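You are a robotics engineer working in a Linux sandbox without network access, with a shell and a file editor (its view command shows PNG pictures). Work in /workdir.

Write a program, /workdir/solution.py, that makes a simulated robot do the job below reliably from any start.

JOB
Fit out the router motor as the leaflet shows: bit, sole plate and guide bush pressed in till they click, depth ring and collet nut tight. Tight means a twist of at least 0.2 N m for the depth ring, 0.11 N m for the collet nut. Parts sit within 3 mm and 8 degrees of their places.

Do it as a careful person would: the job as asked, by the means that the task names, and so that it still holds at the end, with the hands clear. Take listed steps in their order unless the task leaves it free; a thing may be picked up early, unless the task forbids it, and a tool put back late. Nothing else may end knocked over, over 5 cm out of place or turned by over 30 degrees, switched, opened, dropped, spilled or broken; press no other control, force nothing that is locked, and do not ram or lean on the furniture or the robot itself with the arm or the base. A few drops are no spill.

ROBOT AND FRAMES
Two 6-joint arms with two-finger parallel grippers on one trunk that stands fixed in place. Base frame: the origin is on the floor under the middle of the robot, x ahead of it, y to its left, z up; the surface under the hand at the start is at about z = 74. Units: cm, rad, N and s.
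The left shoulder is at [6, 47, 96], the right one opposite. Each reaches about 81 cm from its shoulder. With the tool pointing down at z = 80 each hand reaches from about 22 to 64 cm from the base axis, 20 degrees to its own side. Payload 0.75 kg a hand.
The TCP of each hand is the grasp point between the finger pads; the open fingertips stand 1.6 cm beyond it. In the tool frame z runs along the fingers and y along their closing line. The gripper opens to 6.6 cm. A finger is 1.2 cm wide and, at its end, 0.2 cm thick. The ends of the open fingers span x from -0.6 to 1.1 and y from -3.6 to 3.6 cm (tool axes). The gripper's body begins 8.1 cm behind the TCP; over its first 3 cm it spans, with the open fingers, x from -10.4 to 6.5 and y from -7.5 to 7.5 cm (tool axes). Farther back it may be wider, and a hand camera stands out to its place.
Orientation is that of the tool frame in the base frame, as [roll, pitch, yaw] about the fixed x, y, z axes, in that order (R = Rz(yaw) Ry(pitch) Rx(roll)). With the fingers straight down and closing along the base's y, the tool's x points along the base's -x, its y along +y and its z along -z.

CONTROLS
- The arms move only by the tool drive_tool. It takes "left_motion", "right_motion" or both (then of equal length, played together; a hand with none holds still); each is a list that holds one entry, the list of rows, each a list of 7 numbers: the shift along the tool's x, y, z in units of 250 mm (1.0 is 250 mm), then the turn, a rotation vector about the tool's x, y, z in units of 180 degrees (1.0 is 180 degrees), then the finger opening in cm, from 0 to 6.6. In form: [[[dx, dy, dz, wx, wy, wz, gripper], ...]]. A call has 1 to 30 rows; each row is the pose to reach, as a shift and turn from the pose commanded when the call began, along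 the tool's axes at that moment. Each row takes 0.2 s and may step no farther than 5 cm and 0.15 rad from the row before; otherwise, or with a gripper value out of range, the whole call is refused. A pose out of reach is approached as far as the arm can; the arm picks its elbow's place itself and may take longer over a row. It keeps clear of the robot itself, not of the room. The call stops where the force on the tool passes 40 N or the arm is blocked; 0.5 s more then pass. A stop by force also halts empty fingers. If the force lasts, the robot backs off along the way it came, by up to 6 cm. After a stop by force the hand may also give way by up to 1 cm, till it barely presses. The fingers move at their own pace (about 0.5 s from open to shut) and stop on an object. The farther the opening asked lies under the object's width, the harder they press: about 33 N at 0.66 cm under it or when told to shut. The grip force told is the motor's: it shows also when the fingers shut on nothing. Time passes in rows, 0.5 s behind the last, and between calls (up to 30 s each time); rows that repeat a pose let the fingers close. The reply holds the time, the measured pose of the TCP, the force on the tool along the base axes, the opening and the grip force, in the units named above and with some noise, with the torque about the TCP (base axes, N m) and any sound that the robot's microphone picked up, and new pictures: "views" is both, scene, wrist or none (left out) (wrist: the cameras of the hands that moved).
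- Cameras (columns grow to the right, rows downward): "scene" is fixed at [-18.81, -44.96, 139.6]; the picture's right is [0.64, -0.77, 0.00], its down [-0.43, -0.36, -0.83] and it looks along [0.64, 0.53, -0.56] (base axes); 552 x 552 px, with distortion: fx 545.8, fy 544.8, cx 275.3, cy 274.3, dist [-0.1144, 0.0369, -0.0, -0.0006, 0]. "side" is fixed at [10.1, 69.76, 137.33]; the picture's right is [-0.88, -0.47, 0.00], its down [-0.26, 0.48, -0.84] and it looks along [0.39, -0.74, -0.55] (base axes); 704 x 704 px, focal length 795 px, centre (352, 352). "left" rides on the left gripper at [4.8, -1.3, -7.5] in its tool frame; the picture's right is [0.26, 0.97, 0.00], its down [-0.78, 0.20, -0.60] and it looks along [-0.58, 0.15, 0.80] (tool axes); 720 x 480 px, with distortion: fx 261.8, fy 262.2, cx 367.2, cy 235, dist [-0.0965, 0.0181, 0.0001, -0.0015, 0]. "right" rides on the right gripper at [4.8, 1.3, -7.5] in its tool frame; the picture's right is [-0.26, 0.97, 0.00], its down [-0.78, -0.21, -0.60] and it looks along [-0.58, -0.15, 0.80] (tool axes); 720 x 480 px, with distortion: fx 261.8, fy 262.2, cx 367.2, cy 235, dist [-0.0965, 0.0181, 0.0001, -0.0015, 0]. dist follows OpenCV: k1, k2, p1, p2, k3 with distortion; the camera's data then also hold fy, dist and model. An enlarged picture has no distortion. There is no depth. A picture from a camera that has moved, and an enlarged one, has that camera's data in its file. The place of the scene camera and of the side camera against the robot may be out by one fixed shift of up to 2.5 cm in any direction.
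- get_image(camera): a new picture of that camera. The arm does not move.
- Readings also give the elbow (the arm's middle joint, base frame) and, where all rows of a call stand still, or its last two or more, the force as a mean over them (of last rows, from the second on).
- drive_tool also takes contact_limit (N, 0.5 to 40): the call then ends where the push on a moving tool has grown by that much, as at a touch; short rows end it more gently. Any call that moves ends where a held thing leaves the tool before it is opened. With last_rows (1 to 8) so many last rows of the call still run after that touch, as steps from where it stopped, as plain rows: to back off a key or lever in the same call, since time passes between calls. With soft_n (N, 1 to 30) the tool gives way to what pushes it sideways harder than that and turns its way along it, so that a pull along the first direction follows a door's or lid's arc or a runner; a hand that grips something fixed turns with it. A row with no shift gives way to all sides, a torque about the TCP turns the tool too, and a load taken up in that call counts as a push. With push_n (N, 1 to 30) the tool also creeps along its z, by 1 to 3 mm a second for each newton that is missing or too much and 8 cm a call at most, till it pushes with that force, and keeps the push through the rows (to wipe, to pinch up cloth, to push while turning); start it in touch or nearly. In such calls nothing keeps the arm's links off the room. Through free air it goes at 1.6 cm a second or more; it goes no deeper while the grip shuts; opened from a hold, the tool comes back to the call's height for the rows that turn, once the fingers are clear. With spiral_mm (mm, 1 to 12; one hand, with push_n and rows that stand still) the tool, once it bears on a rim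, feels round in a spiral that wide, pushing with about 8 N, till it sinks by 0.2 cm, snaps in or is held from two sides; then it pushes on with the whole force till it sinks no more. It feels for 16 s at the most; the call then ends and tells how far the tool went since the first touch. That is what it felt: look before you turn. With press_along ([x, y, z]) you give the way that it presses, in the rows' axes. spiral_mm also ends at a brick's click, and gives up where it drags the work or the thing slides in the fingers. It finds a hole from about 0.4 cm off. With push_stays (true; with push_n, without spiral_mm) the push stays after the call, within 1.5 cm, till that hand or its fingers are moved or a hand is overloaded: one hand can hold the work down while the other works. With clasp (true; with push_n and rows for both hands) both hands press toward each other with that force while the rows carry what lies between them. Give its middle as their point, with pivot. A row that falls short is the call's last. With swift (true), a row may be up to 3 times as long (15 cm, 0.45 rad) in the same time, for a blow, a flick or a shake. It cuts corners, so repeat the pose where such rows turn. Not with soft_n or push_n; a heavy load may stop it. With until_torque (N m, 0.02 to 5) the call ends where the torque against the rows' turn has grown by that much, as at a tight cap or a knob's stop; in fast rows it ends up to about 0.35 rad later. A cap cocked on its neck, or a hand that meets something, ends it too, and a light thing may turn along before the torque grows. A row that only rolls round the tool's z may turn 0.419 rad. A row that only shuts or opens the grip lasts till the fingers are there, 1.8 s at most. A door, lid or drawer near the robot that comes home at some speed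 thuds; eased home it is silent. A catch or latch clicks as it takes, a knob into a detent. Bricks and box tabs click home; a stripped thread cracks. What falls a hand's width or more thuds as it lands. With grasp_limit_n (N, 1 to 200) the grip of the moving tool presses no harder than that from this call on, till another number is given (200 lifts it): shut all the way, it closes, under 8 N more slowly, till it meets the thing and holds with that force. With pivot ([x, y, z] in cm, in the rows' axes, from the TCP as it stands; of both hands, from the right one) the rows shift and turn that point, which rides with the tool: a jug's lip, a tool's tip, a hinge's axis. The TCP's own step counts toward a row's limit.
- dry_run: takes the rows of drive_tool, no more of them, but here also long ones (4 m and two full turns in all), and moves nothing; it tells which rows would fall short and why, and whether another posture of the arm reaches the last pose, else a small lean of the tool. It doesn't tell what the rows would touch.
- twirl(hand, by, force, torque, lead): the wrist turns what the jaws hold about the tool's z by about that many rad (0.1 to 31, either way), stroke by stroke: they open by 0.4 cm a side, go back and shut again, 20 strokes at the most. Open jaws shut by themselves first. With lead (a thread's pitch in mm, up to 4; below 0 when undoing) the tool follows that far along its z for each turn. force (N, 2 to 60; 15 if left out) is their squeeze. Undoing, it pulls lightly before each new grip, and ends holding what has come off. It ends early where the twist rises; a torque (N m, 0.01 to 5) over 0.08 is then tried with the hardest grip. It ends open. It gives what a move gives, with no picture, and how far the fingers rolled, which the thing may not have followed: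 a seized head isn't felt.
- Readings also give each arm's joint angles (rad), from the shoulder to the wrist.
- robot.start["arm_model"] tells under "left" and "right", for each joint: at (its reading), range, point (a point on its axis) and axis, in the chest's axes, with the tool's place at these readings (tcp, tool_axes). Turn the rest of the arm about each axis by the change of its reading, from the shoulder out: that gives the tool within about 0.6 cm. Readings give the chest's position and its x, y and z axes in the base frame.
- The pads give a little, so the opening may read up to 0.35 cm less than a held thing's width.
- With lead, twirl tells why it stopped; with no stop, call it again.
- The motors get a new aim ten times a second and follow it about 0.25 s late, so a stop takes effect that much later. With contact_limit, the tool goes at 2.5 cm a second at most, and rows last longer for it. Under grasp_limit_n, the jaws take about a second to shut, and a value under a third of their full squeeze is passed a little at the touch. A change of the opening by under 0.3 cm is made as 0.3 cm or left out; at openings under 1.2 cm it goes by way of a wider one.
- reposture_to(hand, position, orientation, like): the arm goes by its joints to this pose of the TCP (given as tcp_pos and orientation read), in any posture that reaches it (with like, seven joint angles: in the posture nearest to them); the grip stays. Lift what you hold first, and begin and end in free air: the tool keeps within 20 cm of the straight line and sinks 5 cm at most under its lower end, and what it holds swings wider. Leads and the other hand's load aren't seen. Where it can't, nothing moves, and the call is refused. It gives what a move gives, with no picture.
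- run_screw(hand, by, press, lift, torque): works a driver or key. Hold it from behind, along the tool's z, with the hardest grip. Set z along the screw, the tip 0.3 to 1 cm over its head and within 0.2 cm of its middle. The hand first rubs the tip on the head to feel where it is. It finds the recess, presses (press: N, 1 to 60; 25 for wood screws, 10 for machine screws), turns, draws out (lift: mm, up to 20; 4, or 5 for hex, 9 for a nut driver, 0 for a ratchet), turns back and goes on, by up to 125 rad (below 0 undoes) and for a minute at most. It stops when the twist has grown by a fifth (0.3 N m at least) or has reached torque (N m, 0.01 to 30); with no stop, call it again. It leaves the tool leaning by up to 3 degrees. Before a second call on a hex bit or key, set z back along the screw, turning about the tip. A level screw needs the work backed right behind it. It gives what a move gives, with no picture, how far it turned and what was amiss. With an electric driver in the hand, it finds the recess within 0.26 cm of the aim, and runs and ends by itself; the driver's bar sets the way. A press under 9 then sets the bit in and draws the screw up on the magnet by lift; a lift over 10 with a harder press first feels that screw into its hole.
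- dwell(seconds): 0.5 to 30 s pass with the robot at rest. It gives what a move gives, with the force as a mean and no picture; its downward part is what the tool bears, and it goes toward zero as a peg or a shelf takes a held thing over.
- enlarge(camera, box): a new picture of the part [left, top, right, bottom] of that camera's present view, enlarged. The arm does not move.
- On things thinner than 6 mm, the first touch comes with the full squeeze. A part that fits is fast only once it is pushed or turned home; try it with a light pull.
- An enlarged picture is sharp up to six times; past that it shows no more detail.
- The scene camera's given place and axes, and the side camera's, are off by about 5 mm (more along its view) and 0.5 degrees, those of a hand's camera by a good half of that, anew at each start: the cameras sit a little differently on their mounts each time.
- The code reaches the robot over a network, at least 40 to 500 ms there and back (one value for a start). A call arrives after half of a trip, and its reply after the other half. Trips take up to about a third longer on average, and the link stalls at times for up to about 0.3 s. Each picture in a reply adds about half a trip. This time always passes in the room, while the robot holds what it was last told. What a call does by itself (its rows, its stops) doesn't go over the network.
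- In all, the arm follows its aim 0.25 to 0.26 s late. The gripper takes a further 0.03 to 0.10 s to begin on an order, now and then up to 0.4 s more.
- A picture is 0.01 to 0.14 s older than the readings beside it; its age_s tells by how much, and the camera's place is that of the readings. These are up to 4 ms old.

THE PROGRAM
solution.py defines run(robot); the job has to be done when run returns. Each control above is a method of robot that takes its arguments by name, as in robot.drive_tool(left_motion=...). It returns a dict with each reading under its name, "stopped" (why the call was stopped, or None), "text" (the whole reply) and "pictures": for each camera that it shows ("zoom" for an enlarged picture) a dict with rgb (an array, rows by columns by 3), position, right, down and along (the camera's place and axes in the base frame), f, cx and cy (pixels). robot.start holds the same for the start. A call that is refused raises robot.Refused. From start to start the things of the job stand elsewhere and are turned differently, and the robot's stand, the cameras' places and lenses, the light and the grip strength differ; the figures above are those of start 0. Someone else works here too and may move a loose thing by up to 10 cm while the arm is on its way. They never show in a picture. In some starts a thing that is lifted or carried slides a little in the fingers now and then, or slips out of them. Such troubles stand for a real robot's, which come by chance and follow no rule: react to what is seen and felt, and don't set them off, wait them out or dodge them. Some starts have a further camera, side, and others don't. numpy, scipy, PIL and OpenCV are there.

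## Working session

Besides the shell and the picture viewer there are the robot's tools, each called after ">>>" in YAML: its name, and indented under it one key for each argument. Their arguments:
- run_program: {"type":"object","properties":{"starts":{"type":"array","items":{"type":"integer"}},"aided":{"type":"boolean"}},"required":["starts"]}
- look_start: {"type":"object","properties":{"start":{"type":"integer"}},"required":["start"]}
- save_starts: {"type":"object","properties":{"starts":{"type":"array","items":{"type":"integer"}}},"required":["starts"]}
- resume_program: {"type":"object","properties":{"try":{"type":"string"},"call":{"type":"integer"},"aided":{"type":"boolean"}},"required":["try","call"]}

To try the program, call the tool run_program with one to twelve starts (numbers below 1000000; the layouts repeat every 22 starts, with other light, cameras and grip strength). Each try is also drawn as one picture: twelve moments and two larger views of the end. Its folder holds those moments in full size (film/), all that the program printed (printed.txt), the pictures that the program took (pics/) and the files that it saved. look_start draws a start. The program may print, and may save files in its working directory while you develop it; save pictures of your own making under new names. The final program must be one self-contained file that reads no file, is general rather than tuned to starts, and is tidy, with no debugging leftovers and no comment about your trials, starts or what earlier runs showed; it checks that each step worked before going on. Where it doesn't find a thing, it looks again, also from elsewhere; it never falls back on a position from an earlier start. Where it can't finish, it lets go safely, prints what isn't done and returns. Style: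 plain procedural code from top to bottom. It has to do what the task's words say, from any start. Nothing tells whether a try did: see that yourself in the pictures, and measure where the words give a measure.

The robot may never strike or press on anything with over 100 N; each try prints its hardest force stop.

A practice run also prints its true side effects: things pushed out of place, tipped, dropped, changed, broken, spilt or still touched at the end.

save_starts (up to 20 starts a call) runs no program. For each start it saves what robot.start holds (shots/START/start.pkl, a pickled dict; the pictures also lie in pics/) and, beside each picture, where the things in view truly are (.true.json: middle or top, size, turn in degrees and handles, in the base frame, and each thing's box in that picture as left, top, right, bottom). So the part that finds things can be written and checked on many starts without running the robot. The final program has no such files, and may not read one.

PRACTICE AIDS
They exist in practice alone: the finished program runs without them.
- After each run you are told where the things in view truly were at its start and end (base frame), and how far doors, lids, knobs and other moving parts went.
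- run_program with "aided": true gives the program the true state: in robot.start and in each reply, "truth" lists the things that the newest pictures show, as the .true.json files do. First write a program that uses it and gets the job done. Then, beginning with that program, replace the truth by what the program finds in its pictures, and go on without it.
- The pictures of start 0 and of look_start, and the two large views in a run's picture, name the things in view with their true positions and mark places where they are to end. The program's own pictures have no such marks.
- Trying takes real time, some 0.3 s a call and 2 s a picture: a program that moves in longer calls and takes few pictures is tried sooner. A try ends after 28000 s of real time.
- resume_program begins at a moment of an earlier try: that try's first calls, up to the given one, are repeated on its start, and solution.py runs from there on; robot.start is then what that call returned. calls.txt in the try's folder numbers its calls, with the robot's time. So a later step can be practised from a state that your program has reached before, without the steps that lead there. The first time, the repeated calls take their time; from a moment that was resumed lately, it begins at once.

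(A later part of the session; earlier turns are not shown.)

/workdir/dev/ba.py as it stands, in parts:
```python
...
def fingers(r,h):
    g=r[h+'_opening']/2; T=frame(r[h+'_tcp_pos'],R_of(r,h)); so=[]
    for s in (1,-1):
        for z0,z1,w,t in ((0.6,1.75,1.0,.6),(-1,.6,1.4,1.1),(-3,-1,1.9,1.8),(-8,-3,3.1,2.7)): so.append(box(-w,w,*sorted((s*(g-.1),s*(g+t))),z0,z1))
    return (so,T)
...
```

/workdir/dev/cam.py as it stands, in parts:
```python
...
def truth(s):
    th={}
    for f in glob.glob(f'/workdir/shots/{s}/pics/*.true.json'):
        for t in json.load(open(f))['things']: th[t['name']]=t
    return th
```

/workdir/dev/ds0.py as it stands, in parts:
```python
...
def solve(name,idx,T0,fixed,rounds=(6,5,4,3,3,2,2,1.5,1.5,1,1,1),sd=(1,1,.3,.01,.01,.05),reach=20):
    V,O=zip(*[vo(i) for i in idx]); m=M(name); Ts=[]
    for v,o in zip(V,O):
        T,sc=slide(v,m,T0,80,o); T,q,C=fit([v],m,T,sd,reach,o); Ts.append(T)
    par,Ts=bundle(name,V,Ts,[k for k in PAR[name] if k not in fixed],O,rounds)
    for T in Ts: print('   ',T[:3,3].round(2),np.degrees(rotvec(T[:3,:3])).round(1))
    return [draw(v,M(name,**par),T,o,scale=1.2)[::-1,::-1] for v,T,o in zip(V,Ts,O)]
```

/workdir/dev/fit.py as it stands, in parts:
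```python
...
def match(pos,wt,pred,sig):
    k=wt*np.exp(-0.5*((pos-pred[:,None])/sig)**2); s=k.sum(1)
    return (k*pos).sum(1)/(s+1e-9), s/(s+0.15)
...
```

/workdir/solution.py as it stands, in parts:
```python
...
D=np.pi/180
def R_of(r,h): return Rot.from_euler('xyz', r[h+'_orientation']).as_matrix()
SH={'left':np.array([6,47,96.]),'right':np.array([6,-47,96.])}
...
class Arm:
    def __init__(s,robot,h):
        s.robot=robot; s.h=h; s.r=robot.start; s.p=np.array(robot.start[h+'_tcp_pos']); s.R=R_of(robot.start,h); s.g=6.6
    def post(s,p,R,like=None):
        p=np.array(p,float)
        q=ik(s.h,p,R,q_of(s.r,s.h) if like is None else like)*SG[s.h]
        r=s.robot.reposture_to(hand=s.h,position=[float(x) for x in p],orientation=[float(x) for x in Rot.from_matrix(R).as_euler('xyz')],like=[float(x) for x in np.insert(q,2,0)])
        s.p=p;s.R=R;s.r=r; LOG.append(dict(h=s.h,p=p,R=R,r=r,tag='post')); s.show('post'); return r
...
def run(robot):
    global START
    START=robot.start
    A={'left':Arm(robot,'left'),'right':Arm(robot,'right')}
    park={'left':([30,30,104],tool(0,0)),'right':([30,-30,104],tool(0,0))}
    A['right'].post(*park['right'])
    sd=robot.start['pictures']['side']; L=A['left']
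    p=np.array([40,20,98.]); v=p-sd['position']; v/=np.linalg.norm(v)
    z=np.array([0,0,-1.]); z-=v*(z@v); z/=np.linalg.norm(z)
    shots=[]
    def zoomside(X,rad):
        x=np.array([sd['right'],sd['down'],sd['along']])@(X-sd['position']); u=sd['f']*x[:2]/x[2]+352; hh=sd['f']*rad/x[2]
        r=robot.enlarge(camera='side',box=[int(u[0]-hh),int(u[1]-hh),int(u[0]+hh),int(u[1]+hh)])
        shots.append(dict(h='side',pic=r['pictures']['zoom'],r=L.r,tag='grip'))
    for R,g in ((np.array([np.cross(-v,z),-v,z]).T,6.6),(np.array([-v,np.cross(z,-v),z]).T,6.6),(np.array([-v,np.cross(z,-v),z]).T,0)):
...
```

```bash
mkdir -p /workdir/dev/parts && cd /workdir/dev/parts && cat > a_geometry.py <<'EOF'
"""Fits out the trim router as its leaflet shows.

The arms are first calibrated on the motor's jig. Each part is then found with the hand cameras,
picked up with a leaning hand, lined up over its place while both cameras watch, and pressed or
screwed home. Lengths are in cm, angles in rad, poses are 4 x 4 matrices in the base frame.
"""
from itertools import product
from types import SimpleNamespace as Record

import cv2
import numpy as np
from numpy.linalg import inv, norm
from scipy.optimize import least_squares
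from scipy.spatial import ConvexHull
from scipy.spatial.transform import Rotation

DEG = np.pi / 180
X, Y, Z = range(3)
HANDS = ("left", "right")
OTHER = {"left": "right", "right": "left"}
SIDE = {"left": 1, "right": -1}
OPEN = 6.6

arms = {}      # hand -> its joints, calibration, grip and load
things = {}    # name -> pose of each thing that stands free, as last seen
fitted = {}    # name -> pose of each part on the motor, the motor included


# ---------------------------------------------------------------- geometry

def frame(position=(0, 0, 0), axes=np.eye(3)):
    position = np.asarray(position, float)
    pose = np.zeros(np.broadcast_shapes(position.shape[:-1], np.shape(axes)[:-2]) + (4, 4))
    pose[..., :3, :3], pose[..., :3, 3], pose[..., 3, 3] = axes, position, 1
    return pose


def shift(x=0, y=0, z=0):
    return frame(np.stack(np.broadcast_arrays(x, y, z), -1))


def turn(axis, angle):
    i, j = (axis + 1) % 3, (axis + 2) % 3
    pose = np.zeros(np.shape(angle) + (4, 4))
    pose[..., axis, axis] = pose[..., 3, 3] = 1
    pose[..., i, i] = pose[..., j, j] = np.cos(angle)
    pose[..., j, i], pose[..., i, j] = np.sin(angle), -np.sin(angle)
    return pose


def motion(vector):
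    """The pose for a shift and a rotation vector."""
    return frame(vector[..., :3], Rotation.from_rotvec(vector[..., 3:]).as_matrix())


def vector_of(pose):
    return np.concatenate([pose[..., :3, 3], Rotation.from_matrix(pose[..., :3, :3]).as_rotvec()], -1)


def apply(pose, points):
    return np.asarray(points) @ pose[..., :3, :3].swapaxes(-1, -2) + (pose[:3, 3] if pose.ndim == 2 else pose[..., None, :3, 3])


def spot(pose):
    return pose[..., :3, 3]


def yaw_of(pose):
    return np.arctan2(pose[1, 0], pose[0, 0])


def lean_of(pose):
    return np.arccos(np.clip(pose[2, 2], -1, 1))


def wrap(angle):
    return (angle + np.pi) % (2 * np.pi) - np.pi


def between(a, b, count):
    """Poses on the straight way from a to b, b included."""
    return a @ motion(np.linspace(0, 1, count + 1)[1:, None] * vector_of(inv(a) @ b))


def grid(*axes):
    """All combinations of the given values, as one array for each axis."""
    return np.array(list(product(*axes)), float).T
EOF
cat > b_shapes.py <<'EOF'


# ---------------------------------------------------------------- shapes
# A shape has edges, which are sought in pictures, and solids, which hide things and are steered round.
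# Its origin is the middle of its foot, and z is up as it stands on the motor.

def line(a, b):
    return ("line", np.array(a, float), np.array(b, float))


def rim(radius, z, x=0, y=0):
    return ("rim", np.array([x, y, z], float), radius)


def flank(radius, z0, z1, x=0, y=0):
    return ("flank", np.array([x, y, z0], float), radius, z1 - z0)


def cuboid(x, y, z0, z1):
    corners = [(-x, -y), (x, -y), (x, y), (-x, y)]
    edges = [line((*a, z), (*b, z)) for z in (z0, z1) for a, b in zip(corners, corners[1:] + corners[:1])]
    return edges + [line((*a, z0), (*a, z1)) for a in corners]


def hull(corners, bore=0):
    corners = np.array(corners, float)
    planes = np.unique(ConvexHull(corners).equations.round(6), axis=0)
    return Record(corners=corners, planes=planes, bore=bore, radius=0)


def box(x0, x1, y0, y1, z0, z1, bore=0):
    return hull(list(product((x0, x1), (y0, y1), (z0, z1))), bore)


def drum(radius, z0, z1, bore=0, x=0, y=0):
    corners = [(x + radius * np.cos(a), y + radius * np.sin(a), z) for a in np.arange(16) * np.pi / 8 for z in (z0, z1)]
    planes = np.array([[0, 0, -1, z0], [0, 0, 1, -z1]], float)
    return Record(corners=np.array(corners), planes=planes, bore=bore, radius=radius, centre=np.array([x, y]))


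def shape(edges, solids):
    corners = np.vstack([solid.corners for solid in solids])
    middle = (corners.min(0) + corners.max(0)) / 2
    return Record(edges=edges, solids=solids, corners=corners, middle=middle, size=norm(corners - middle, axis=1).max())


def motor_shape():
    edges = cuboid(6, 8, 0, 1.8) + cuboid(4.6, 5.6, 1.8, 3.6)
    edges += [rim(0.375, 1.8, x, y) for x in (-4.8, 4.8) for y in (-6.9, 6.9)]
    edges += [rim(3.5, 3.6), flank(3.5, 3.6, 4.8), flank(3.19, 4.9, 8.0), flank(2.445, 10.2, 13.85), rim(2.445, 13.85),
              rim(2.255, 14.04), flank(0.868, 14.04, 16.55), rim(0.868, 14.04), rim(0.728, 16.65)]
    edges += [line((-2.42, y, 10.2), (-2.42, y, 13.85)) for y in (-0.35, 0.35)]
    return shape(edges, [box(-6, 6, -8, 8, 0, 1.8), box(-4.6, 4.6, -5.6, 5.6, 0, 3.6), drum(3.5, 3.6, 4.9),
                         drum(3.19, 4.8, 8.3), drum(2.445, 8.2, 13.85), drum(2.255, 8.2, 14.04), drum(0.868, 14, 16.65)])


def base_shape():
    half, inner, rib, wing = 2.895, 2.51, 2.02, 4.49
    sleeve, floor, under, top = 3.6, 4.13, 8.63, 9.07
    edges = [rim(2.9, 0), flank(2.9, 0, sleeve), rim(inner, floor)]
    edges += [line((x, -y, z), (x, y, z)) for x in (-half, half) for y, z in ((half, sleeve), (inner, floor))]
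    solids = [drum(2.9, 0, sleeve, inner), box(-half, half, -half, half, sleeve, floor, inner)]
    for s in (1, -1):
        edges += [line((x, s * y, top), (x, s * wing, top)) for x, y in ((-half, rib), (half, inner))]
        edges += [line((-half, s * y, z), (half, s * y, z)) for y, z in ((wing, under), (wing, top), (half, sleeve))]
        edges += [line((-1.92, s * inner, z), (half, s * inner, z)) for z in (floor, top)]
        edges += [line((half, s * inner, floor), (half, s * inner, top))]
        for x in (-half, half):
            edges += [line((x, s * half, under), (x, s * wing, under)), line((x, s * wing, under), (x, s * wing, top)),
                      line((x, s * half, sleeve), (x, s * half, under))]
        edges += [line((x, s * rib, floor), (x, s * rib, top)) for x in (-half, -2.7, -2.25, -1.92)]
        edges += [line((x, s * rib, top), (x, s * inner, top)) for x in (-2.7, -2.25, -1.92)]
        edges += [rim(0.295, top, 0, s * 3.7), flank(0.295, top, 9.5, 0, s * 3.7), rim(0.18, 9.6, 0, s * 3.7)]
        solids += [box(-half, half, s * inner, s * half, sleeve, top), box(-half, half, s * inner, s * wing, under, top),
                   box(-half, -2.7, s * rib, s * half, floor, top), box(-2.25, -1.92, s * rib, s * half, floor, top),
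                   drum(0.295, top, 9.5, 0, 0, s * 3.7)]
    return shape(edges, solids)


def finger_shape(opening):
    edges, solids = [], []
    for s in (1, -1):
        def at(x, y, z):
            return x, s * (opening / 2 + y), z
        edges += [line(at(-0.5, 0, 1.6), at(0.7, 0, 1.6)), line(at(0.7, 0, 1.6), at(0.7, 0.2, 1.6)),
                  line(at(-0.5, 0, 1.6), at(-1.1, 0.17, -0.4)), line(at(0.7, 0.2, 1.6), at(1.3, 0.9, -0.4))]
        sections = ((1.6, -0.5, 0.7, 0, 0.2), (-3, -1.9, 2.2, 0.39, 1.9), (-5, -2.5, 3.3, 0.55, 2.6), (-7.5, -2, 2.3, 0.6, 2.7))
        solids.append(hull([at(x, y, z) for z, x0, x1, y0, y1 in sections for x in (x0, x1) for y in (y0, y1)]))
    return shape(edges, solids)


SHAPES = {
    "motor": motor_shape(),
    "base": base_shape(),
    "ring": shape([rim(r, z) for r in (2.92, 2.49) for z in (0.07, 1.32)] + [flank(2.92, 0.07, 1.32)], [drum(2.92, 0.07, 1.32, 2.49)]),
    "collet": shape([rim(0.6, 0), rim(0.6, 2.57), flank(0.6, 0, 2.57)], [drum(0.6, 0, 2.57)]),
    "nut": shape([rim(1.3, 0), flank(1.3, 0, 2), rim(1.32, 2), rim(1.125, 2.2), rim(0.56, 2.2)], [drum(1.31, 0, 2), drum(1.125, 0, 2.2)]),
    "bit": shape([rim(0.4, 0), flank(0.4, 0, 3.6), rim(0.5, 3.6), flank(0.5, 3.6, 6.4), rim(0.5, 6.4)], [drum(0.4, 0, 3.7), drum(0.5, 3.6, 6.4)]),
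    "shield": shape(cuboid(0.15, 2.3, 0, 4.8), [box(-0.15, 0.15, -2.3, 2.3, 0, 4.8)]),
    "sole": shape(cuboid(2.89, 4.49, 0, 0.77) + [rim(1.5, 0.77), rim(1.19, 0.27), rim(1.19, 0), rim(0.375, 0.77, 0, 3.7), rim(0.375, 0.77, 0, -3.7)],
                  [box(-2.89, 2.89, -4.49, 4.49, 0, 0.27, 1.19), box(-2.89, 2.89, -4.49, 4.49, 0.17, 0.77, 1.5)]),
    "bush": shape([rim(1.45, 0), rim(1.45, 0.39), flank(1.45, 0, 0.39), rim(0.85, 0.39), flank(0.85, 0.39, 1.31), rim(0.85, 1.31), rim(0.63, 1.31)],
                  [drum(1.45, 0, 0.39, 0.63), drum(0.85, 0, 1.31, 0.63)]),
    "block": shape(cuboid(3.5, 7.5, 0, 1.8) + [rim(0.64, 1.8, 0, 5)], [box(-3.5, 3.5, -7.5, 7.5, 0, 1.8)]),
    "leaflet": shape([], [hull([(x, y, z) for y in (-21, 21) for x, z in ((-9.65, 0), (9.65, 0), (9.65, 26.5), (8, 26.5))])]),
}


def distances(shape, points):
    """How far the points, given in the shape's frame, are from it at the least (below zero inside it)."""
    nearest = np.full(len(points), np.inf)
    for solid in shape.solids:
        away = (points @ solid.planes[:, :3].T + solid.planes[:, 3]).max(1)
        if solid.radius:
            away = np.maximum(away, norm(points[:, :2] - solid.centre, axis=1) - solid.radius)
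        if solid.bore:
            away = np.maximum(away, solid.bore - norm(points[:, :2], axis=1))
        nearest = np.minimum(nearest, away)
    return nearest


def through_circle(start, way, radius):
    a, b = (way[:, :2] ** 2).sum(1) + 1e-12, (start * way[:, :2]).sum(1)
    root = np.sqrt(np.maximum(b * b - a * ((start ** 2).sum(1) - radius ** 2), 0))
    return (-b - root) / a, (-b + root) / a


def hidden(shape, points, eye, slack):
    """Which points the shape, shrunk by the slack, hides from the eye; all in the shape's frame."""
    way, covered = eye - points, np.zeros(len(points), bool)
    for solid in shape.solids:
        rate = way @ solid.planes[:, :3].T + 1e-12
        meets = -(points @ solid.planes[:, :3].T + solid.planes[:, 3] + slack) / rate
        enter, leave = np.where(rate < 0, meets, 0).max(1, initial=0), np.where(rate > 0, meets, 1).min(1, initial=1)
        if solid.radius:
            a, b = through_circle(points[:, :2] - solid.centre, way, solid.radius - slack)
            enter, leave = np.maximum(enter, a), np.minimum(leave, b)
        hit = leave > enter + 1e-7
        if solid.bore:
            a, b = through_circle(points[:, :2], way, solid.bore + slack)
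            hit &= (enter < a) | (leave > b)
        covered |= hit
    return covered
EOF
cat > c_arms.py <<'EOF'


# ---------------------------------------------------------------- arms
# Joint angles q are the true ones: the readings plus the offsets found by calibration.

LINKS = ((Z, (0, 0, 0)), (Y, (5.955, 0, 30)), (Y, (0, 0, 20)), (Z, (0, 0, 10)), (Y, (0, 0, 10)), (Z, (0, 0, 9.98)))
LOWEST, HIGHEST = np.array([[-2.6, -1.5, 0.5, -2.7, 0.14, -2.8], [2.6, 1.15, 2.85, 2.7, 2.0, 2.8]])
READ_SIGNS = {"left": np.array([-1, 1, 1, -1, 1, -1]), "right": np.ones(6)}
STIFFNESS = np.array([43, 265, 227, 10, 37, 10]) * 100.0   # N cm / rad
LAG = np.array([[-0.0035, 0.003, -0.002, -0.004, -0.004, -0.005],   # how far a joint rests from its command
                [0.0035, 0.036, 0.014, 0.004, 0.008, 0.005]])      # after rising, and after falling


def shoulder(hand):
    return np.array([6, 47 * SIDE[hand], 96.0])


def link_poses(hand, q):
    poses = [frame(shoulder(hand))]
    for joint, (axis, link) in enumerate(LINKS):
        poses.append(poses[-1] @ turn(axis, q[..., joint]) @ frame(link))
    return poses


def tool_at(hand, q=None):
    return link_poses(hand, arms[hand].q if q is None else q)[-1]


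def joints_for(hand, pose):
    """The joint angles, elbow up and wrist bent down, that put the tool at the pose or nearest to it."""
    wrist = spot(pose) - 19.98 * pose[..., :3, Z] - shoulder(hand)
    upper, crank = np.hypot(5.955, 30), np.arctan2(5.955, 30)
    bend = np.arccos(np.clip(((wrist ** 2).sum(-1) - upper ** 2 - 900) / (60 * upper), -1, 1))
    q1 = np.arctan2(wrist[..., 1], wrist[..., 0])
    q2 = np.arctan2(norm(wrist[..., :2], axis=-1), wrist[..., 2]) - np.arctan2(30 * np.sin(bend), upper + 30 * np.cos(bend)) - crank
    q3 = bend + crank
    rest = turn(Y, -q2 - q3) @ turn(Z, -q1) @ pose
    return np.stack([q1, q2, q3, np.arctan2(rest[..., 1, 2], rest[..., 0, 2]), np.arccos(np.clip(rest[..., 2, 2], -1, 1)),
                     np.arctan2(rest[..., 2, 1], -rest[..., 2, 0])], -1)


def reachable(q):
    return ((q > LOWEST) & (q < HIGHEST)).all(-1)


def strain(q):
    """Grows as the arm comes near full stretch, a straight wrist or a joint's end."""
    near = np.maximum(LOWEST + (0.4, 0.4, 0.6, 1.0, 0.3, 0.8) - q, q - HIGHEST + (0.4, 0.3, 0.4, 1.0, 0.3, 0.8))
    return (np.maximum(near, 0) ** 2 * (5, 5, 8, 2, 15, 2)).sum(-1)


def leaning(yaw, tilt):
    """The tool's axes when it leans from straight down towards the yaw, its camera underneath."""
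    return turn(Z, yaw) @ turn(Y, np.pi - tilt)


def bearing(hand, point):
    return np.arctan2(*(point - shoulder(hand))[1::-1])


def read_pose(reply, hand):
    return frame(reply[hand + "_tcp_pos"], Rotation.from_euler("xyz", reply[hand + "_orientation"]).as_matrix())


def note(reply):
    """Keeps the readings of a reply."""
    for hand, arm in arms.items():
        arm.q = joints_for(hand, read_pose(reply, hand)) + arm.offset
        arm.opening, arm.force = reply[hand + "_opening"], np.array(reply[hand + "_force"])
        arm.torque = np.array(reply[hand + "_torque"])
    return reply


def take_command(robot, hand):
    """Commands the arm to stay where it is, so that its commanded pose is known."""
    arm = arms[hand]
    q = arm.q - arm.offset - arm.lag.mean(0)
    arm.command = tool_at(hand, q)
    angles = Rotation.from_matrix(arm.command[:3, :3]).as_euler("xyz")
    note(robot.reposture_to(hand=hand, position=spot(arm.command).tolist(), orientation=angles.tolist(),
                            like=np.insert(q * READ_SIGNS[hand], 2, 0).tolist()))
    arm.aim, arm.slack = arm.q.copy(), arm.lag.mean(0)


def send(robot, hand, commands, **options):
    """Plays commanded poses. Returns all that the replies told, and whether every row ran."""
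    arm, poses, told = arms[hand], [arms[hand].command], ""
    for command in commands:
        step = vector_of(inv(poses[-1]) @ command)
        poses += list(between(poses[-1], command, int(max(norm(step[:3]) / 4.5, norm(step[3:]) / 0.14)) + 1))
    for first in range(1, len(poses), 30):
        batch = np.array(poses[first:first + 30])
        rows = vector_of(inv(arm.command) @ batch) / (25, 25, 25, np.pi, np.pi, np.pi)
        rows = np.c_[rows, np.full(len(rows), arm.grip)].tolist()
        reply = note(robot.drive_tool(**{hand + "_motion": [rows]}, views="none", **options))
        arm.command, told = batch[-1], told + reply["text"]
        if reply["stopped"] or "out of reach" in reply["text"]:
            take_command(robot, hand)
            return told, False
    return told, True


def yielding(hand, q, force):
    """How far the joints' commands must lead for the tool to push with this force."""
    poses = link_poses(hand, q)
    axes = np.array([pose[:3, axis] for pose, (axis, _) in zip(poses, LINKS)])
    levers = spot(poses[-1]) - spot(np.array(poses[:-1]))
    return np.cross(axes, levers) @ force / STIFFNESS


def follow(robot, hand, path, pace=1.0, free=True, push=0.0):
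    """Moves through joint angles, each command leading its joint by the lag that friction causes.

    In free air the lag is learnt anew from where the joints come to rest. With push, the tool
    bears down with that many N.
    """
    arm = arms[hand]
    start = arm.q.copy()
    path = np.vstack([start, path])
    steps = vector_of(inv(tool_at(hand, path[:-1])) @ tool_at(hand, path[1:]))
    lengths = np.max([norm(steps[:, :3], axis=1) / 3.5, norm(steps[:, 3:], axis=1) / 0.13, abs(np.diff(path, axis=0)).max(1) / 0.25], 0)
    marks = np.r_[0, np.cumsum(lengths + 1e-9)]
    count = int(marks[-1] / pace) + 2
    speeds = np.minimum(np.minimum(np.arange(count), np.arange(count)[::-1]) + 1, 3)
    times = np.cumsum(speeds) / speeds.sum() * marks[-1]
    commands, falling, last = [], np.full(6, -1), start.copy()
    for q in np.stack([np.interp(times, marks, angles) for angles in path.T], 1):
        moves = abs(q - last) > 0.0005
        falling[moves] = (q < last)[moves]
        last[moves] = q[moves]
        arm.slack = np.where(falling < 0, arm.slack, arm.lag[falling, range(6)])
        arm.aim = np.where(falling < 0, arm.aim, q)
        commands.append(arm.aim - arm.slack - arm.offset + yielding(hand, q, (0, 0, -push)))
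    told, done = send(robot, hand, tool_at(hand, np.array(commands)))
    if done and free:
        learnt = arm.lag[falling, range(6)] + 0.7 * (arm.q - arm.aim)
        for joint in np.flatnonzero(falling >= 0):
            arm.lag[falling[joint], joint] = np.clip(learnt[joint], *(LAG[falling[joint], joint] + np.array([-0.02, 0.02])))
    return told, done


def go_straight(robot, hand, goal, **how):
    return follow(robot, hand, joints_for(hand, between(tool_at(hand), goal, 12)), **how)


def settle(robot, hand, goal, within=0.05):
    """Goes straight to the goal, and corrects what friction leaves over."""
    for _ in range(5):
        if not go_straight(robot, hand, goal, pace=0.5)[1]:
            return False
        miss = vector_of(inv(goal) @ tool_at(hand))
        if norm(miss[:3]) < within and norm(miss[3:]) < 0.2 * within:
            break
    return norm(miss[:3]) < 0.3


def set_grip(robot, hand, opening, squeeze=200):
    arm = arms[hand]
    arm.grip = opening
    send(robot, hand, [arm.command] * 3, grasp_limit_n=squeeze)
    return arm.opening


# ---------------------------------------------------------------- keeping clear

def hand_spheres(hand, opening):
    """The hand as spheres (x, y, z, radius) in the tool frame."""
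    spheres = [(x, s * (opening / 2 + y), 1.6 - back, 0)
               for back in (0, 0.4, 0.8, 1.3, 2, 2.8, 3.7, 4.7, 5.7, 6.7, 8) for s in (1, -1)
               for x in (-0.5 - 0.3 * min(back, 6.7), 0.1, 0.7 + 0.33 * back * (back < 7)) for y in (0.086 * back, min(0.2 + 0.36 * back, 2.7))]
    spheres += [(x, y, -8.9, 1.4) for x in (-0.9, 0.9) for y in np.linspace(-6.5, 6.5, 8)]
    spheres += [(5.3, -1.3 * SIDE[hand], -8.3, 1.4), (2.8, 0, -9.5, 1.5), (-8.6, 0, -11.2, 3.2), (-4, 0, -11.5, 2.6),
                (-0.5, 0, -11.5, 3), (0, 0, -15.5, 3.8), (0, 0, -20, 4.5)]
    return np.array(spheres)


def arm_spheres(hand, q, opening):
    """Centres for each row of joint angles, and radii, of spheres that cover the arm."""
    poses, spheres = link_poses(hand, q), hand_spheres(hand, opening)
    forearm = [spot(poses[2]) + k * (spot(poses[4]) - spot(poses[2])) for k in np.linspace(0, 0.85, 7)]
    return np.concatenate([apply(poses[-1], spheres[:, :3]), np.stack(forearm, -2)], -2), np.r_[spheres[:, 3], [4.2] * 7]


def bench_height():
    return fitted["motor"][2, 3] if fitted else 74.0


def room_for(points, radii, skip=()):
    """For each row of spheres, the least distance to the things that aren't skipped."""
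    gaps = np.full(points.shape[:-1], 9.0)
    for name, pose in {**things, **fitted}.items():
        near = norm(points - apply(pose, SHAPES[name].middle), axis=-1) < SHAPES[name].size + radii + 5
        if name not in skip and near.any():
            away = distances(SHAPES[name], apply(inv(pose), points[near])) - np.broadcast_to(radii, near.shape)[near]
            gaps[near] = np.minimum(gaps[near], away)
    return gaps.min(-1)


def room_between(points, radii, hand, q):
    """For each row of spheres, the least distance to an arm at the joint angles q."""
    centres, sizes = arm_spheres(hand, q, OPEN)
    keep = (sizes > 0) | (np.arange(len(sizes)) % 7 == 0)
    few = (radii > 0) | (np.arange(len(radii)) % 7 == 0)
    return (norm(points[:, few, None] - centres[keep], axis=-1) - radii[few, None] - sizes[keep]).min((1, 2))


def room(hand, q, opening=None, skip=(), load=None, alone=False):
    """For each row of joint angles, the clearance of the arm and of its load (name, pose in the tool)."""
    points, radii = arm_spheres(hand, q, arms[hand].opening if opening is None else opening)
    gaps = room_for(points, radii, skip)
    lows = points[..., 2] - radii - bench_height()
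    gaps = np.minimum(gaps, np.where(radii > 0, lows, 6 * lows).min(-1))
    if load:
        carried = apply(tool_at(hand, q) @ load[1], SHAPES[load[0]].corners)
        gaps = np.min([gaps, room_for(carried, 0.3, skip), carried[..., 2].min(-1) - bench_height()], 0)
    if not alone:
        gaps = np.minimum(gaps, room_between(points, radii, OTHER[hand], arms[OTHER[hand]].q) - 1.5)
    return gaps


def lifted(hand, q):
    """Joint angles for the same tool pose, raised and drawn towards the shoulder by various amounts."""
    pose = tool_at(hand, q)
    up, back = grid((0, 5, 11, 18, 26), (0, 6, 14))
    angle = bearing(hand, spot(pose))
    options = joints_for(hand, shift(-back * np.cos(angle), -back * np.sin(angle), up) @ pose)
    return np.vstack([q, options[1:][reachable(options[1:])]])


def travel(robot, hand, goal):
    """Goes to joint angles by the shortest way that gives all things a wide berth."""
    arm = arms[hand]
    ends = room(hand, np.array([arm.q, goal]), load=arm.load)
    least, best = min(1.0, ends.min() - 0.15), None

    def leg(a, b):
        path = np.linspace(a, b, int(abs(b - a).max() / 0.04) + 3)
        gaps, places = room(hand, path, load=arm.load), spot(tool_at(hand, path))
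        steps = norm(np.diff(places, axis=0), axis=1) + 4 * abs(b - a).max() / len(path)
        return (steps * (1 + np.maximum(5 - gaps[1:], 0) ** 2 / 3)).sum() if gaps.min() > least else np.inf

    outs = [(leg(arm.q, q), q) for q in lifted(hand, arm.q)]
    ins = [(leg(q, goal), q) for q in lifted(hand, goal)]
    for (first, a), (last, b) in sorted(product(outs, ins), key=lambda pair: pair[0][0] + pair[1][0]):
        bound = first + last + norm(spot(tool_at(hand, a)) - spot(tool_at(hand, b))) + 4 * abs(b - a).max()
        if bound < (0.9 * best[0] if best else np.inf):
            cost = first + last + leg(a, b)
            if cost < (best[0] if best else np.inf):
                best = cost, [arm.q, a, b, goal]
    if not best:
        return False
    path = np.vstack([np.linspace(a, b, 12)[1:] for a, b in zip(best[1], best[1][1:])])
    return follow(robot, hand, path)[1]


def park(robot, hand):
    """Takes the hand up and aside, out of the other's way."""
    return travel(robot, hand, joints_for(hand, shift(30, 34 * SIDE[hand], 106) @ leaning(-0.4 * SIDE[hand], 0.3)))
EOF
cat > d_vision.py <<'EOF'


# ---------------------------------------------------------------- seeing
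# A shape is fitted by moving its edges onto the changes of colour in the pictures.

def camera_pose(picture):
    u, _, vt = np.linalg.svd(np.array([picture["right"], picture["down"], picture["along"]], float).T)
    return frame(picture["position"], u @ vt)


def place_view(view):
    """Sets the pose of a hand camera's view by the arm's calibration."""
    arm = arms[view.hand]
    view.tool = tool_at(view.hand, view.readings + arm.offset)
    view.pose = view.tool @ arm.mount @ motion(arm.mount_error)
    return view


def take_view(robot, hand, window):
    picture = robot.enlarge(camera=hand, box=[int(round(edge)) for edge in window])["pictures"]["zoom"]
    readings = joints_for(hand, camera_pose(picture) @ inv(arms[hand].mount))
    image = cv2.GaussianBlur(picture["rgb"].astype(np.float32), (0, 0), 0.8)
    return place_view(Record(hand=hand, readings=readings, opening=arms[hand].opening, image=image, slopes=None,
                             focal=picture["f"], centre=np.array([picture["cx"], picture["cy"]])))


def look_at(robot, hand, point, radius):
    """An enlarged view of what lies within the radius of a point."""
    arm = arms[hand]
    x, y, depth = apply(inv(tool_at(hand) @ arm.mount @ motion(arm.mount_error)), point)
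    middle = cv2.projectPoints(np.array([[x, y, depth]]), np.zeros(3), np.zeros(3), *arm.lens)[0].ravel()
    half = np.clip(arm.lens[0][0, 0] * radius / depth, 40, 240) * np.array([1.5, 1])
    middle = np.clip(middle, half, (720, 480) - half)
    return take_view(robot, hand, [*(middle - half), *(middle + half)])


def pixels(view, points):
    seen = apply(inv(view.pose), points)
    return view.focal * seen[..., :2] / np.maximum(seen[..., 2:], 1e-3) + view.centre


def on_level(view, pixel, height):
    """Where the ray through a pixel meets a level plane."""
    way = view.pose[:3, :3] @ np.r_[(pixel - view.centre) / view.focal, 1]
    return spot(view.pose) + way * (height - view.pose[2, 3]) / way[2]


def outline(shape, eye, spacing):
    """Points on a shape's edges, and the edges' directions there."""
    points, ways = [], []
    for kind, start, *sizes in shape.edges:
        if kind == "rim":
            count = max(8, int(2 * np.pi * sizes[0] / spacing))
            circle = turn(Z, (np.arange(count) + 0.5) * 2 * np.pi / count)
            points.append(start + sizes[0] * circle[:, :3, X])
            ways.append(circle[:, :3, Y])
            continue
        segments = [(start, sizes[0] - start)]
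        if kind == "flank":
            x, y = eye[:2] - start[:2]
            angles = np.arctan2(y, x) + np.arccos(min(1, sizes[0] / np.hypot(x, y))) * np.array([-1, 1])
            segments = [(start + sizes[0] * way, np.array([0, 0, sizes[1]])) for way in turn(Z, angles)[:, :3, X]]
        for foot, way in segments:
            steps = np.linspace(0, 1, max(1, int(norm(way) / spacing)) + 2)[1:-1]
            points.append(foot + steps[:, None] * way)
            ways.append(np.tile(way / norm(way), (len(steps), 1)))
    return np.vstack(points), np.vstack(ways)


def edges_in_view(view, shape, pose, screens, spacing=5):
    """The edge points that show: in the shape's frame, as pixels, and their normals in the picture."""
    eye = apply(inv(pose), spot(view.pose))
    scale = view.focal / norm(eye - shape.middle)
    points, ways = outline(shape, eye, spacing / scale)
    places = apply(pose, points)
    seen = pixels(view, places)
    along = (pixels(view, apply(pose, points + 0.01 * ways)) - seen) / 0.01
    length = norm(along, axis=1)
    keep = ((seen > 3) & (seen < np.array(view.image.shape[1::-1]) - 4)).all(1) & (length > 0.2 * scale)
    keep[keep] = ~hidden(shape, points[keep], eye, 0.03)
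    for screen, at in screens:
        keep[keep] = ~hidden(screen, apply(inv(at), places[keep]), apply(inv(at), spot(view.pose)), -0.03)
    return points[keep], seen[keep], along[keep, ::-1] * (-1, 1) / length[keep, None]


def changes_across(view, seen, normals, reach):
    """Offsets along each normal at which the colour changes fastest, and their weights."""
    offsets = np.arange(-reach - 2, reach + 3)
    colours = 0
    for aside in (-1.5, 0, 1.5):
        at = seen[:, None] + offsets[:, None] * normals[:, None] + aside * normals[:, None, ::-1] * (1, -1)
        colours = colours + cv2.remap(view.image, at.astype(np.float32), None, cv2.INTER_LINEAR, borderMode=cv2.BORDER_REPLICATE) / 3
    slope = norm(colours[:, 2:] - colours[:, :-2], axis=2) / 2
    a, b, c = slope[:, :-2], slope[:, 1:-1], slope[:, 2:]
    peak = (b >= a) & (b > c)
    return offsets[2:-2] + peak * 0.5 * (a - c) / np.minimum(a - 2 * b + c, -1e-6), peak * b * b / (b * b + 36)


def fit(views, shape, pose, doubt, reach=16, screens=()):
    """Fits a shape near a pose. Doubt is how far off each of its six coordinates may be.

    Returns the pose, the share of edge points that were found, and the covariance about the shape's middle.
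    """
    pivot, prior = frame(shape.middle), np.diag(1 / np.square(doubt))
    change, blur = np.zeros(6), reach / 2

    def moved(by):
        return pose @ pivot @ motion(by) @ inv(pivot)

    while True:
        rows = []
        for view in views:
            points, seen, normals = edges_in_view(view, shape, moved(change), screens)
            if len(points) > 2:
                rates = ((pixels(view, apply(moved(change + 1e-4 * np.eye(6)), points)) - seen) * normals).sum(2).T / 1e-4
                rows.append((rates, *changes_across(view, seen, normals, int(2 * blur) + 2)))
        if not rows:
            return pose, 0.0, inv(prior)
        rates, offsets, weights = (np.vstack(column) for column in zip(*rows))
        step = np.zeros(6)
        for _ in range(5):
            pull = weights * np.exp(-0.5 * ((offsets - (rates @ step)[:, None]) / blur) ** 2)
            found = pull.sum(1) / (pull.sum(1) + 0.15)
            weighted = rates.T * found / (8 * blur ** 2)
            step = np.linalg.solve(weighted @ rates + prior, weighted @ ((pull * offsets).sum(1) / (pull.sum(1) + 1e-9)) - prior @ change)
        change += step
        if blur <= 1:
            return moved(change), float(found.mean()), inv(weighted @ rates + prior)
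        blur = max(1, 0.7 * blur)


def slide(view, shape, pose, reach, screens=()):
    """Slides a shape across the view, by up to reach cm, to where its edges match best. Returns pose and score."""
    _, seen, normals = edges_in_view(view, shape, pose, screens, 7)
    if len(seen) < 3:
        return pose, 0.0
    if view.slopes is None:
        small = cv2.pyrDown(view.image)
        across, down = cv2.Sobel(small, -1, 1, 0) / 8, cv2.Sobel(small, -1, 0, 1) / 8
        slopes = np.array([norm(across * np.cos(a) + down * np.sin(a), axis=2) for a in np.arange(8) * np.pi / 8], np.float32)
        slopes = np.maximum(slopes - 1.2 * np.roll(slopes, 4, 0), 0)
        view.slopes = np.array([cv2.GaussianBlur(slope / (slope + 8), (0, 0), 1.2) for slope in slopes])
    step = 2 * apply(inv(view.pose) @ pose, shape.middle)[2] / view.focal
    span = int(np.clip(reach / step, 1, 90))
    padded = np.pad(view.slopes, ((0, 0), (span, span), (span, span)))
    ways = np.round(np.arctan2(normals[:, 1], normals[:, 0]) * 8 / np.pi).astype(int) % 8
    scores = sum(padded[way, row:row + 2 * span + 1, column:column + 2 * span + 1]
                 for way, (column, row) in zip(ways, np.round(seen / 2).astype(int)))
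    row, column = np.unravel_index(scores.argmax(), scores.shape)
    return frame(view.pose[:3, :2] @ (column - span, row - span) * step) @ pose, float(scores.max() / len(seen))


def fingers_in(view):
    return finger_shape(view.opening), view.tool
EOF
cat > e_calibrate.py <<'EOF'


# ---------------------------------------------------------------- calibration

def wake(robot):
    for hand in HANDS:
        picture = robot.start["pictures"][hand]
        matrix = np.array([[picture["f"], 0, picture["cx"]], [0, picture.get("fy", picture["f"]), picture["cy"]], [0, 0, 1]])
        arms[hand] = Record(offset=np.zeros(6), lag=LAG.copy(), grip=OPEN, load=None, mount_error=np.zeros(6),
                            mount=inv(read_pose(robot.start, hand)) @ camera_pose(picture),
                            lens=(matrix, np.array(picture.get("dist", np.zeros(5)), float)))
    note(robot.start)
    for hand in HANDS:
        take_command(robot, hand)


def sight_motor(robot, hand, guess, reach):
    """Looks at the motor near a guessed pose. Returns the view, with what it shows, or None."""
    motor = SHAPES["motor"]
    view = look_at(robot, hand, apply(guess, (0, 0, 7)), 11 + reach / 3)
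    middle = frame(apply(guess, motor.middle), view.pose[:3, :3])
    ray = spot(middle) - spot(view.pose)
    options = [frame(farther * ray) @ middle @ turn(Z, roll) @ inv(middle) @ guess
               for farther in (-0.08, 0, 0.08) for roll in (-0.1, -0.05, 0, 0.05, 0.1)]
    options = sorted((slide(view, motor, pose, reach, [fingers_in(view)]) for pose in options), key=lambda option: -option[1])
    fits = [fit([view], motor, pose, (2, 2, 2, 0.08, 0.08, 0.08), 24, [fingers_in(view)]) for pose, _ in options[:3]]
    pose, found, spread = max(fits, key=lambda result: result[1])
    view.motor, view.spread = inv(view.pose) @ pose, spread
    return view if found > 0.55 else None


def find_motor(robot, hand):
    """Finds the motor by its orange body, from one lookout after another."""
    for y, yaw, tilt in ((16, -30, 35), (24, -50, 40), (10, 0, 25), (20, -20, 50)):
        travel(robot, hand, joints_for(hand, shift(32, y * SIDE[hand], 104) @ leaning(yaw * DEG * SIDE[hand], tilt * DEG)))
        view = take_view(robot, hand, (0, 0, 720, 480))
        orange = cv2.inRange(cv2.cvtColor(view.image.astype(np.uint8), cv2.COLOR_RGB2HSV), (5, 150, 70), (18, 255, 255))
        _, _, stats, centres = cv2.connectedComponentsWithStats(cv2.morphologyEx(orange, cv2.MORPH_OPEN, np.ones((3, 3))))
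        places = [on_level(view, centres[k], 80.5) for k in 1 + np.argsort(-stats[1:, cv2.CC_STAT_AREA])[:5]]
        for x, y, _ in sorted(places, key=lambda place: abs(place[1]))[:3]:
            sighting = sight_motor(robot, hand, shift(x, y, 74), 5)
            if sighting:
                return sighting
    return None


def adjust(sightings):
    """Finds the joint offsets, camera mounts and motor pose that explain all sightings of the motor."""
    pivot = frame(SHAPES["motor"].middle)
    doubts = np.r_[np.tile(np.r_[0.01, 0.01, 0.01, 0.06, 0.02, 0.06, [0.2] * 3, [0.008] * 3], 2), 50, 50, 0.3, 0.05]
    weights = [np.linalg.cholesky(inv(view.spread + np.diag(np.square([0.07] * 3 + [0.003] * 3)))).T for view in sightings]

    def misses(values):
        for hand, own in zip(HANDS, values[:24].reshape(2, 12)):
            arms[hand].q += own[:6] - arms[hand].offset
            arms[hand].aim += own[:6] - arms[hand].offset
            arms[hand].offset, arms[hand].mount_error = own[:6].copy(), own[6:].copy()
        fitted["motor"] = shift(*values[24:27] + (48, 0, 74)) @ turn(Z, values[27])
        return np.concatenate([values / doubts] + [weight @ vector_of(inv(fitted["motor"] @ pivot) @ place_view(view).pose @ view.motor @ pivot)
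                                                   for view, weight in zip(sightings, weights)])

    misses(least_squares(misses, np.zeros(28), x_scale=doubts, loss="soft_l1", f_scale=2.5).x)


def calibrate(robot):
    """Views the motor from several postures of each arm, to learn where hands and cameras truly are."""
    sightings = []
    for hand in HANDS:
        park(robot, OTHER[hand])
        first = find_motor(robot, hand)
        if not first:
            return False
        sightings.append(first)
        adjust(sightings)
        for yaw, tilt, roll, away in ((0, 28, 55, 24), (0, 28, -55, 24), (-35, 52, 0, 21), (35, 52, 0, 21), (0, 42, 0, 16), (45, 66, 0, 20)):
            middle = apply(fitted["motor"], (0, 0, 8))
            extra = np.arange(0, 13, 3)
            poses = frame(middle) @ leaning(bearing(hand, middle) + yaw * DEG * SIDE[hand], tilt * DEG) @ turn(Z, roll * DEG) @ shift(z=-away - extra)
            options = joints_for(hand, poses)
            options = options[reachable(options) & (room(hand, options) > 3) & (spot(poses)[:, 2] > 91)]
            if len(options) and travel(robot, hand, options[0]):
                view = sight_motor(robot, hand, fitted["motor"], 4)
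                if view:
                    sightings.append(view)
                    adjust(sightings)
    return all(sum(view.hand == hand for view in sightings) >= 3 for hand in HANDS)
EOF
cd .. && cat > build.py <<'EOF'
#!/usr/bin/env python
# build.py [experiment.py] [state.pkl]: joins the parts (plus dev hooks and an experiment) into solution.py
import sys,glob,base64,zlib
src=''.join(open(f).read() for f in sorted(glob.glob('/workdir/dev/parts/*.py')))
open('/workdir/dev/sol.py','w').write(src)
if len(sys.argv)>1 and sys.argv[1]!='final':
    st=base64.b64encode(zlib.compress(open(sys.argv[2],'rb').read())).decode() if len(sys.argv)>2 else ''
    src+='\n\nSTATE=%r\n'%st+open('/workdir/dev/hooks.py').read()+'\n'+open(sys.argv[1]).read()
if len(sys.argv)>1: open('/workdir/solution.py','w').write(src)
EOF
cat > hooks.py <<'EOF'
import pickle,time,base64,zlib,copy,re,traceback
np.set_printoptions(suppress=True,precision=3,linewidth=220)
DEV=Record(calls=0,views=[],log=[],truth={},t0=time.time(),now=0,save=True)
class Spy:
    def __init__(s,robot): s.robot=robot; s.start=robot.start; s.Refused=robot.Refused
    def __getattr__(s,k):
        f=getattr(s.robot,k)
        def g(**kw):
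            DEV.calls+=1; r=f(**kw); DEV.now=r.get('time',DEV.now); DEV.last=r
            for t in (r.get('truth') or []): DEV.truth[t['name']]=t
            extra=[l for l in r.get('text','').split('\n') if not re.match(r'(time|left_|right_|chest|left joints|right joints)',l)]
            if k!='enlarge' and k!='get_image' and (extra or r.get('stopped')): print('   [%d %s t=%.1f]'%(DEV.calls,k,DEV.now),r.get('stopped'),extra)
            return r
        return g
def say(*a): print('[%d t=%.0f r=%.0f]'%(DEV.calls,DEV.now,time.time()-DEV.t0),*a,flush=True)
def pv(T): v=vector_of(T); return np.r_[v[:3].round(2),np.degrees(v[3:]).round(1)]
_take_view=take_view
def take_view(robot,hand,window):
    v=_take_view(robot,hand,window); v.call=DEV.calls; v.index=len(DEV.views); DEV.views.append(v)
    if len(DEV.views)>12: old=DEV.views[-13]; DEV.views[-13]=pack(old)
    return v
def pack(v):
    if isinstance(v,dict): return v
    d={k:x for k,x in vars(v).items() if k not in('image','slopes','cache')}
    d['png']=cv2.imencode('.jpg',np.clip(v.image+.5,0,255).astype(np.uint8),[cv2.IMWRITE_JPEG_QUALITY,97,cv2.IMWRITE_JPEG_SAMPLING_FACTOR,cv2.IMWRITE_JPEG_SAMPLING_FACTOR_444])[1]; return d
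def checkpoint(tag):
    pickle.dump(dict(arms=arms,things=things,fitted=fitted,calls=DEV.calls),open('state_%s.pkl'%tag,'wb')); say('checkpoint',tag)
def restore(robot):
    s=pickle.loads(zlib.decompress(base64.b64decode(STATE))); arms.update(s['arms']); things.update(s['things']); fitted.update(s['fitted']); DEV.calls=s['calls']
    if 'left_tcp_pos' in robot.start: note(robot.start)
def dump():
    pickle.dump(dict(views=[pack(v) for v in DEV.views],log=DEV.log,arms=arms,things=things,fitted=fitted),open('dump.pkl','wb'))
_run=globals().get('run')
def run(robot):
    robot=Spy(robot)
    try:
        if STATE: restore(robot)
        experiment(robot)
    except Exception: traceback.print_exc(file=__import__('sys').stdout)
    finally: dump(); say('end')
EOF
cat > x1.py <<'EOF'
def experiment(robot):
    wake(robot)
    ok=calibrate(robot); say('calibrated',ok,pv(fitted['motor']))
    for h in HANDS: print(h,np.degrees(arms[h].offset).round(2),arms[h].mount_error[:3],np.degrees(arms[h].mount_error[3:]).round(2),'\n',arms[h].lag)
    for v in DEV.views:
        d=v if isinstance(v,dict) else vars(v)
        if 'motor' in d: print(d['hand'],pv(inv(fitted['motor'])@place_view(Record(**d)).pose@d['motor']))
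    checkpoint('cal')
    for h in HANDS[::-1]:
        s=SIDE[h]; park(robot,OTHER[h])
        for x,y,yaw,tilt in ((30,20,-10,0),(30,20,-10,28),(48,26,-90,25),(48,28,-90,0),(48,42,-80,-8),(40,40,0,15)):
            q=joints_for(h,shift(x,y*s,106)@leaning(yaw*DEG*s,tilt*DEG))
            if not reachable(q) or not travel(robot,h,q): say('skip',h,x,y,q); continue
            for w in ((0,0,360,240),(360,0,720,240)): take_view(robot,h,w).tag='survey'
        for g in (6.6,3.0):
            set_grip(robot,h,g); look_at(robot,h,apply(tool_at(h),(0,0,0.6)),3).tag='fingers'
        set_grip(robot,h,6.6)
    say('done')
EOF
python build.py x1.py && python -c "
import sol; from sol import *
for h in HANDS:
    q=np.array([-.8,.1,1.9,.3,.5,-.2]); print(joints_for(h,tool_at(h,q)))
print(leaning(0,0)[:3,:3].round(2), leaning(0,.5)[:3,:3].round(2))
"
```

```text
[-0.8  0.1  1.9  0.3  0.5 -0.2]
[-0.8  0.1  1.9  0.3  0.5 -0.2]
[[-1.  0.  0.]
 [ 0.  1.  0.]
 [-0.  0. -1.]] [[-0.88  0.    0.48]
 [ 0.    1.    0.  ]
 [-0.48  0.   -0.88]]
```

>>> run_program:
  starts: [0]

```text
start 0: the program ran to its end; ended at 105 s after 82 calls; force stops 0; side effects: none; picture: runs/009_start0/film.png
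truly, at the start (base frame, cm): collet middle [40.4, -30.8, 75.3], turned -179.0 degrees; router base middle [31.2, 23.5, 78.8], turned 74.0 degrees; chip shield middle [47.0, -24.8, 76.9], turned -3.0 degrees; depth ring middle [32.5, -0.5, 74.7], turned 117.0 degrees; collet nut middle [33.2, -14.2, 75.1], turned -5.0 degrees; template bit middle [47.2, -19.7, 77.6], turned -93.0 degrees; sole plate middle [47.4, 30.1, 75.8], turned -51.0 degrees; guide bush middle [31.4, -26.1, 74.7], turned -121.0 degrees; collet block middle [47.2, -19.7, 74.9], turned -93.0 degrees; leaflet middle [67.1, 4.9, 87.3], turned -96.0 degrees; sole rest middle [47.4, 30.1, 74.7], turned -51.0 degrees
truly, at the end (base frame, cm): collet middle [40.4, -30.8, 75.3], turned -179.0 degrees; router base middle [31.2, 23.5, 78.8], turned 74.0 degrees; chip shield middle [47.0, -24.8, 76.9], turned -3.0 degrees; depth ring middle [32.5, -0.5, 74.7], turned 117.0 degrees; collet nut middle [33.2, -14.2, 75.1], turned -5.0 degrees; template bit middle [47.2, -19.7, 77.6], turned -93.0 degrees; sole plate middle [47.4, 30.1, 75.8], turned -51.0 degrees; guide bush middle [31.4, -26.1, 74.7], turned -121.0 degrees; sole rest middle [47.4, 30.1, 74.7], turned -51.0 degrees; collet block middle [47.2, -19.7, 74.9], turned -93.0 degrees
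[34 t=60 r=42] calibrated True [47.64 -0.67 73.78  0.    0.    0.2 ]
left [-1.11  0.31 -0.08  3.9  -0.19 -2.03] [-0.117  0.01   0.161] [0.23 0.02 0.04] 
 [[-0.01   0.001 -0.008 -0.01  -0.004 -0.009]
 [ 0.003  0.03   0.017  0.008  0.009  0.006]]
right [-0.6   0.18 -0.21  2.11 -0.33  2.7 ] [-0.032  0.227 -0.202] [0.27 0.1  0.15] 
 [[-0.002  0.003 -0.004 -0.023 -0.004 -0.001]
 [ 0.006  0.038  0.016  0.008  0.01   0.021]]
left [ 0.02  0.02  0.02 -0.   -0.1  -0.  ]
left [ 0.01  0.02 -0.01 -0.   -0.    0.1 ]
left [-0.02 -0.01  0.01 -0.    0.1  -0.  ]
left [-0.   -0.03  0.   -0.1   0.1  -0.  ]
left [-0.02  0.    0.    0.1  -0.1  -0.1 ]
left [-0.   -0.01  0.03 -0.1  -0.   -0.  ]
left [ 0.04  0.02 -0.01  0.1  -0.1  -0.1 ]
right [-0.01  0.02  0.02  0.1  -0.1   0.  ]
right [-0.02 -0.05 -0.01  0.    0.1   0.1 ]
right [ 0.02  0.02 -0.01  0.1  -0.1  -0.1 ]
right [-0.03  0.01  0.    0.2  -0.    0.1 ]
right [ 0.01  0.01 -0.01  0.    0.    0.  ]
right [ 0.02  0.02  0.01  0.1  -0.1   0.  ]
right [ 0.02  0.01 -0.02  0.1   0.1  -0.1 ]
[34 t=60 r=42] checkpoint cal
[82 t=105 r=81] done
[82 t=105 r=81] end
```

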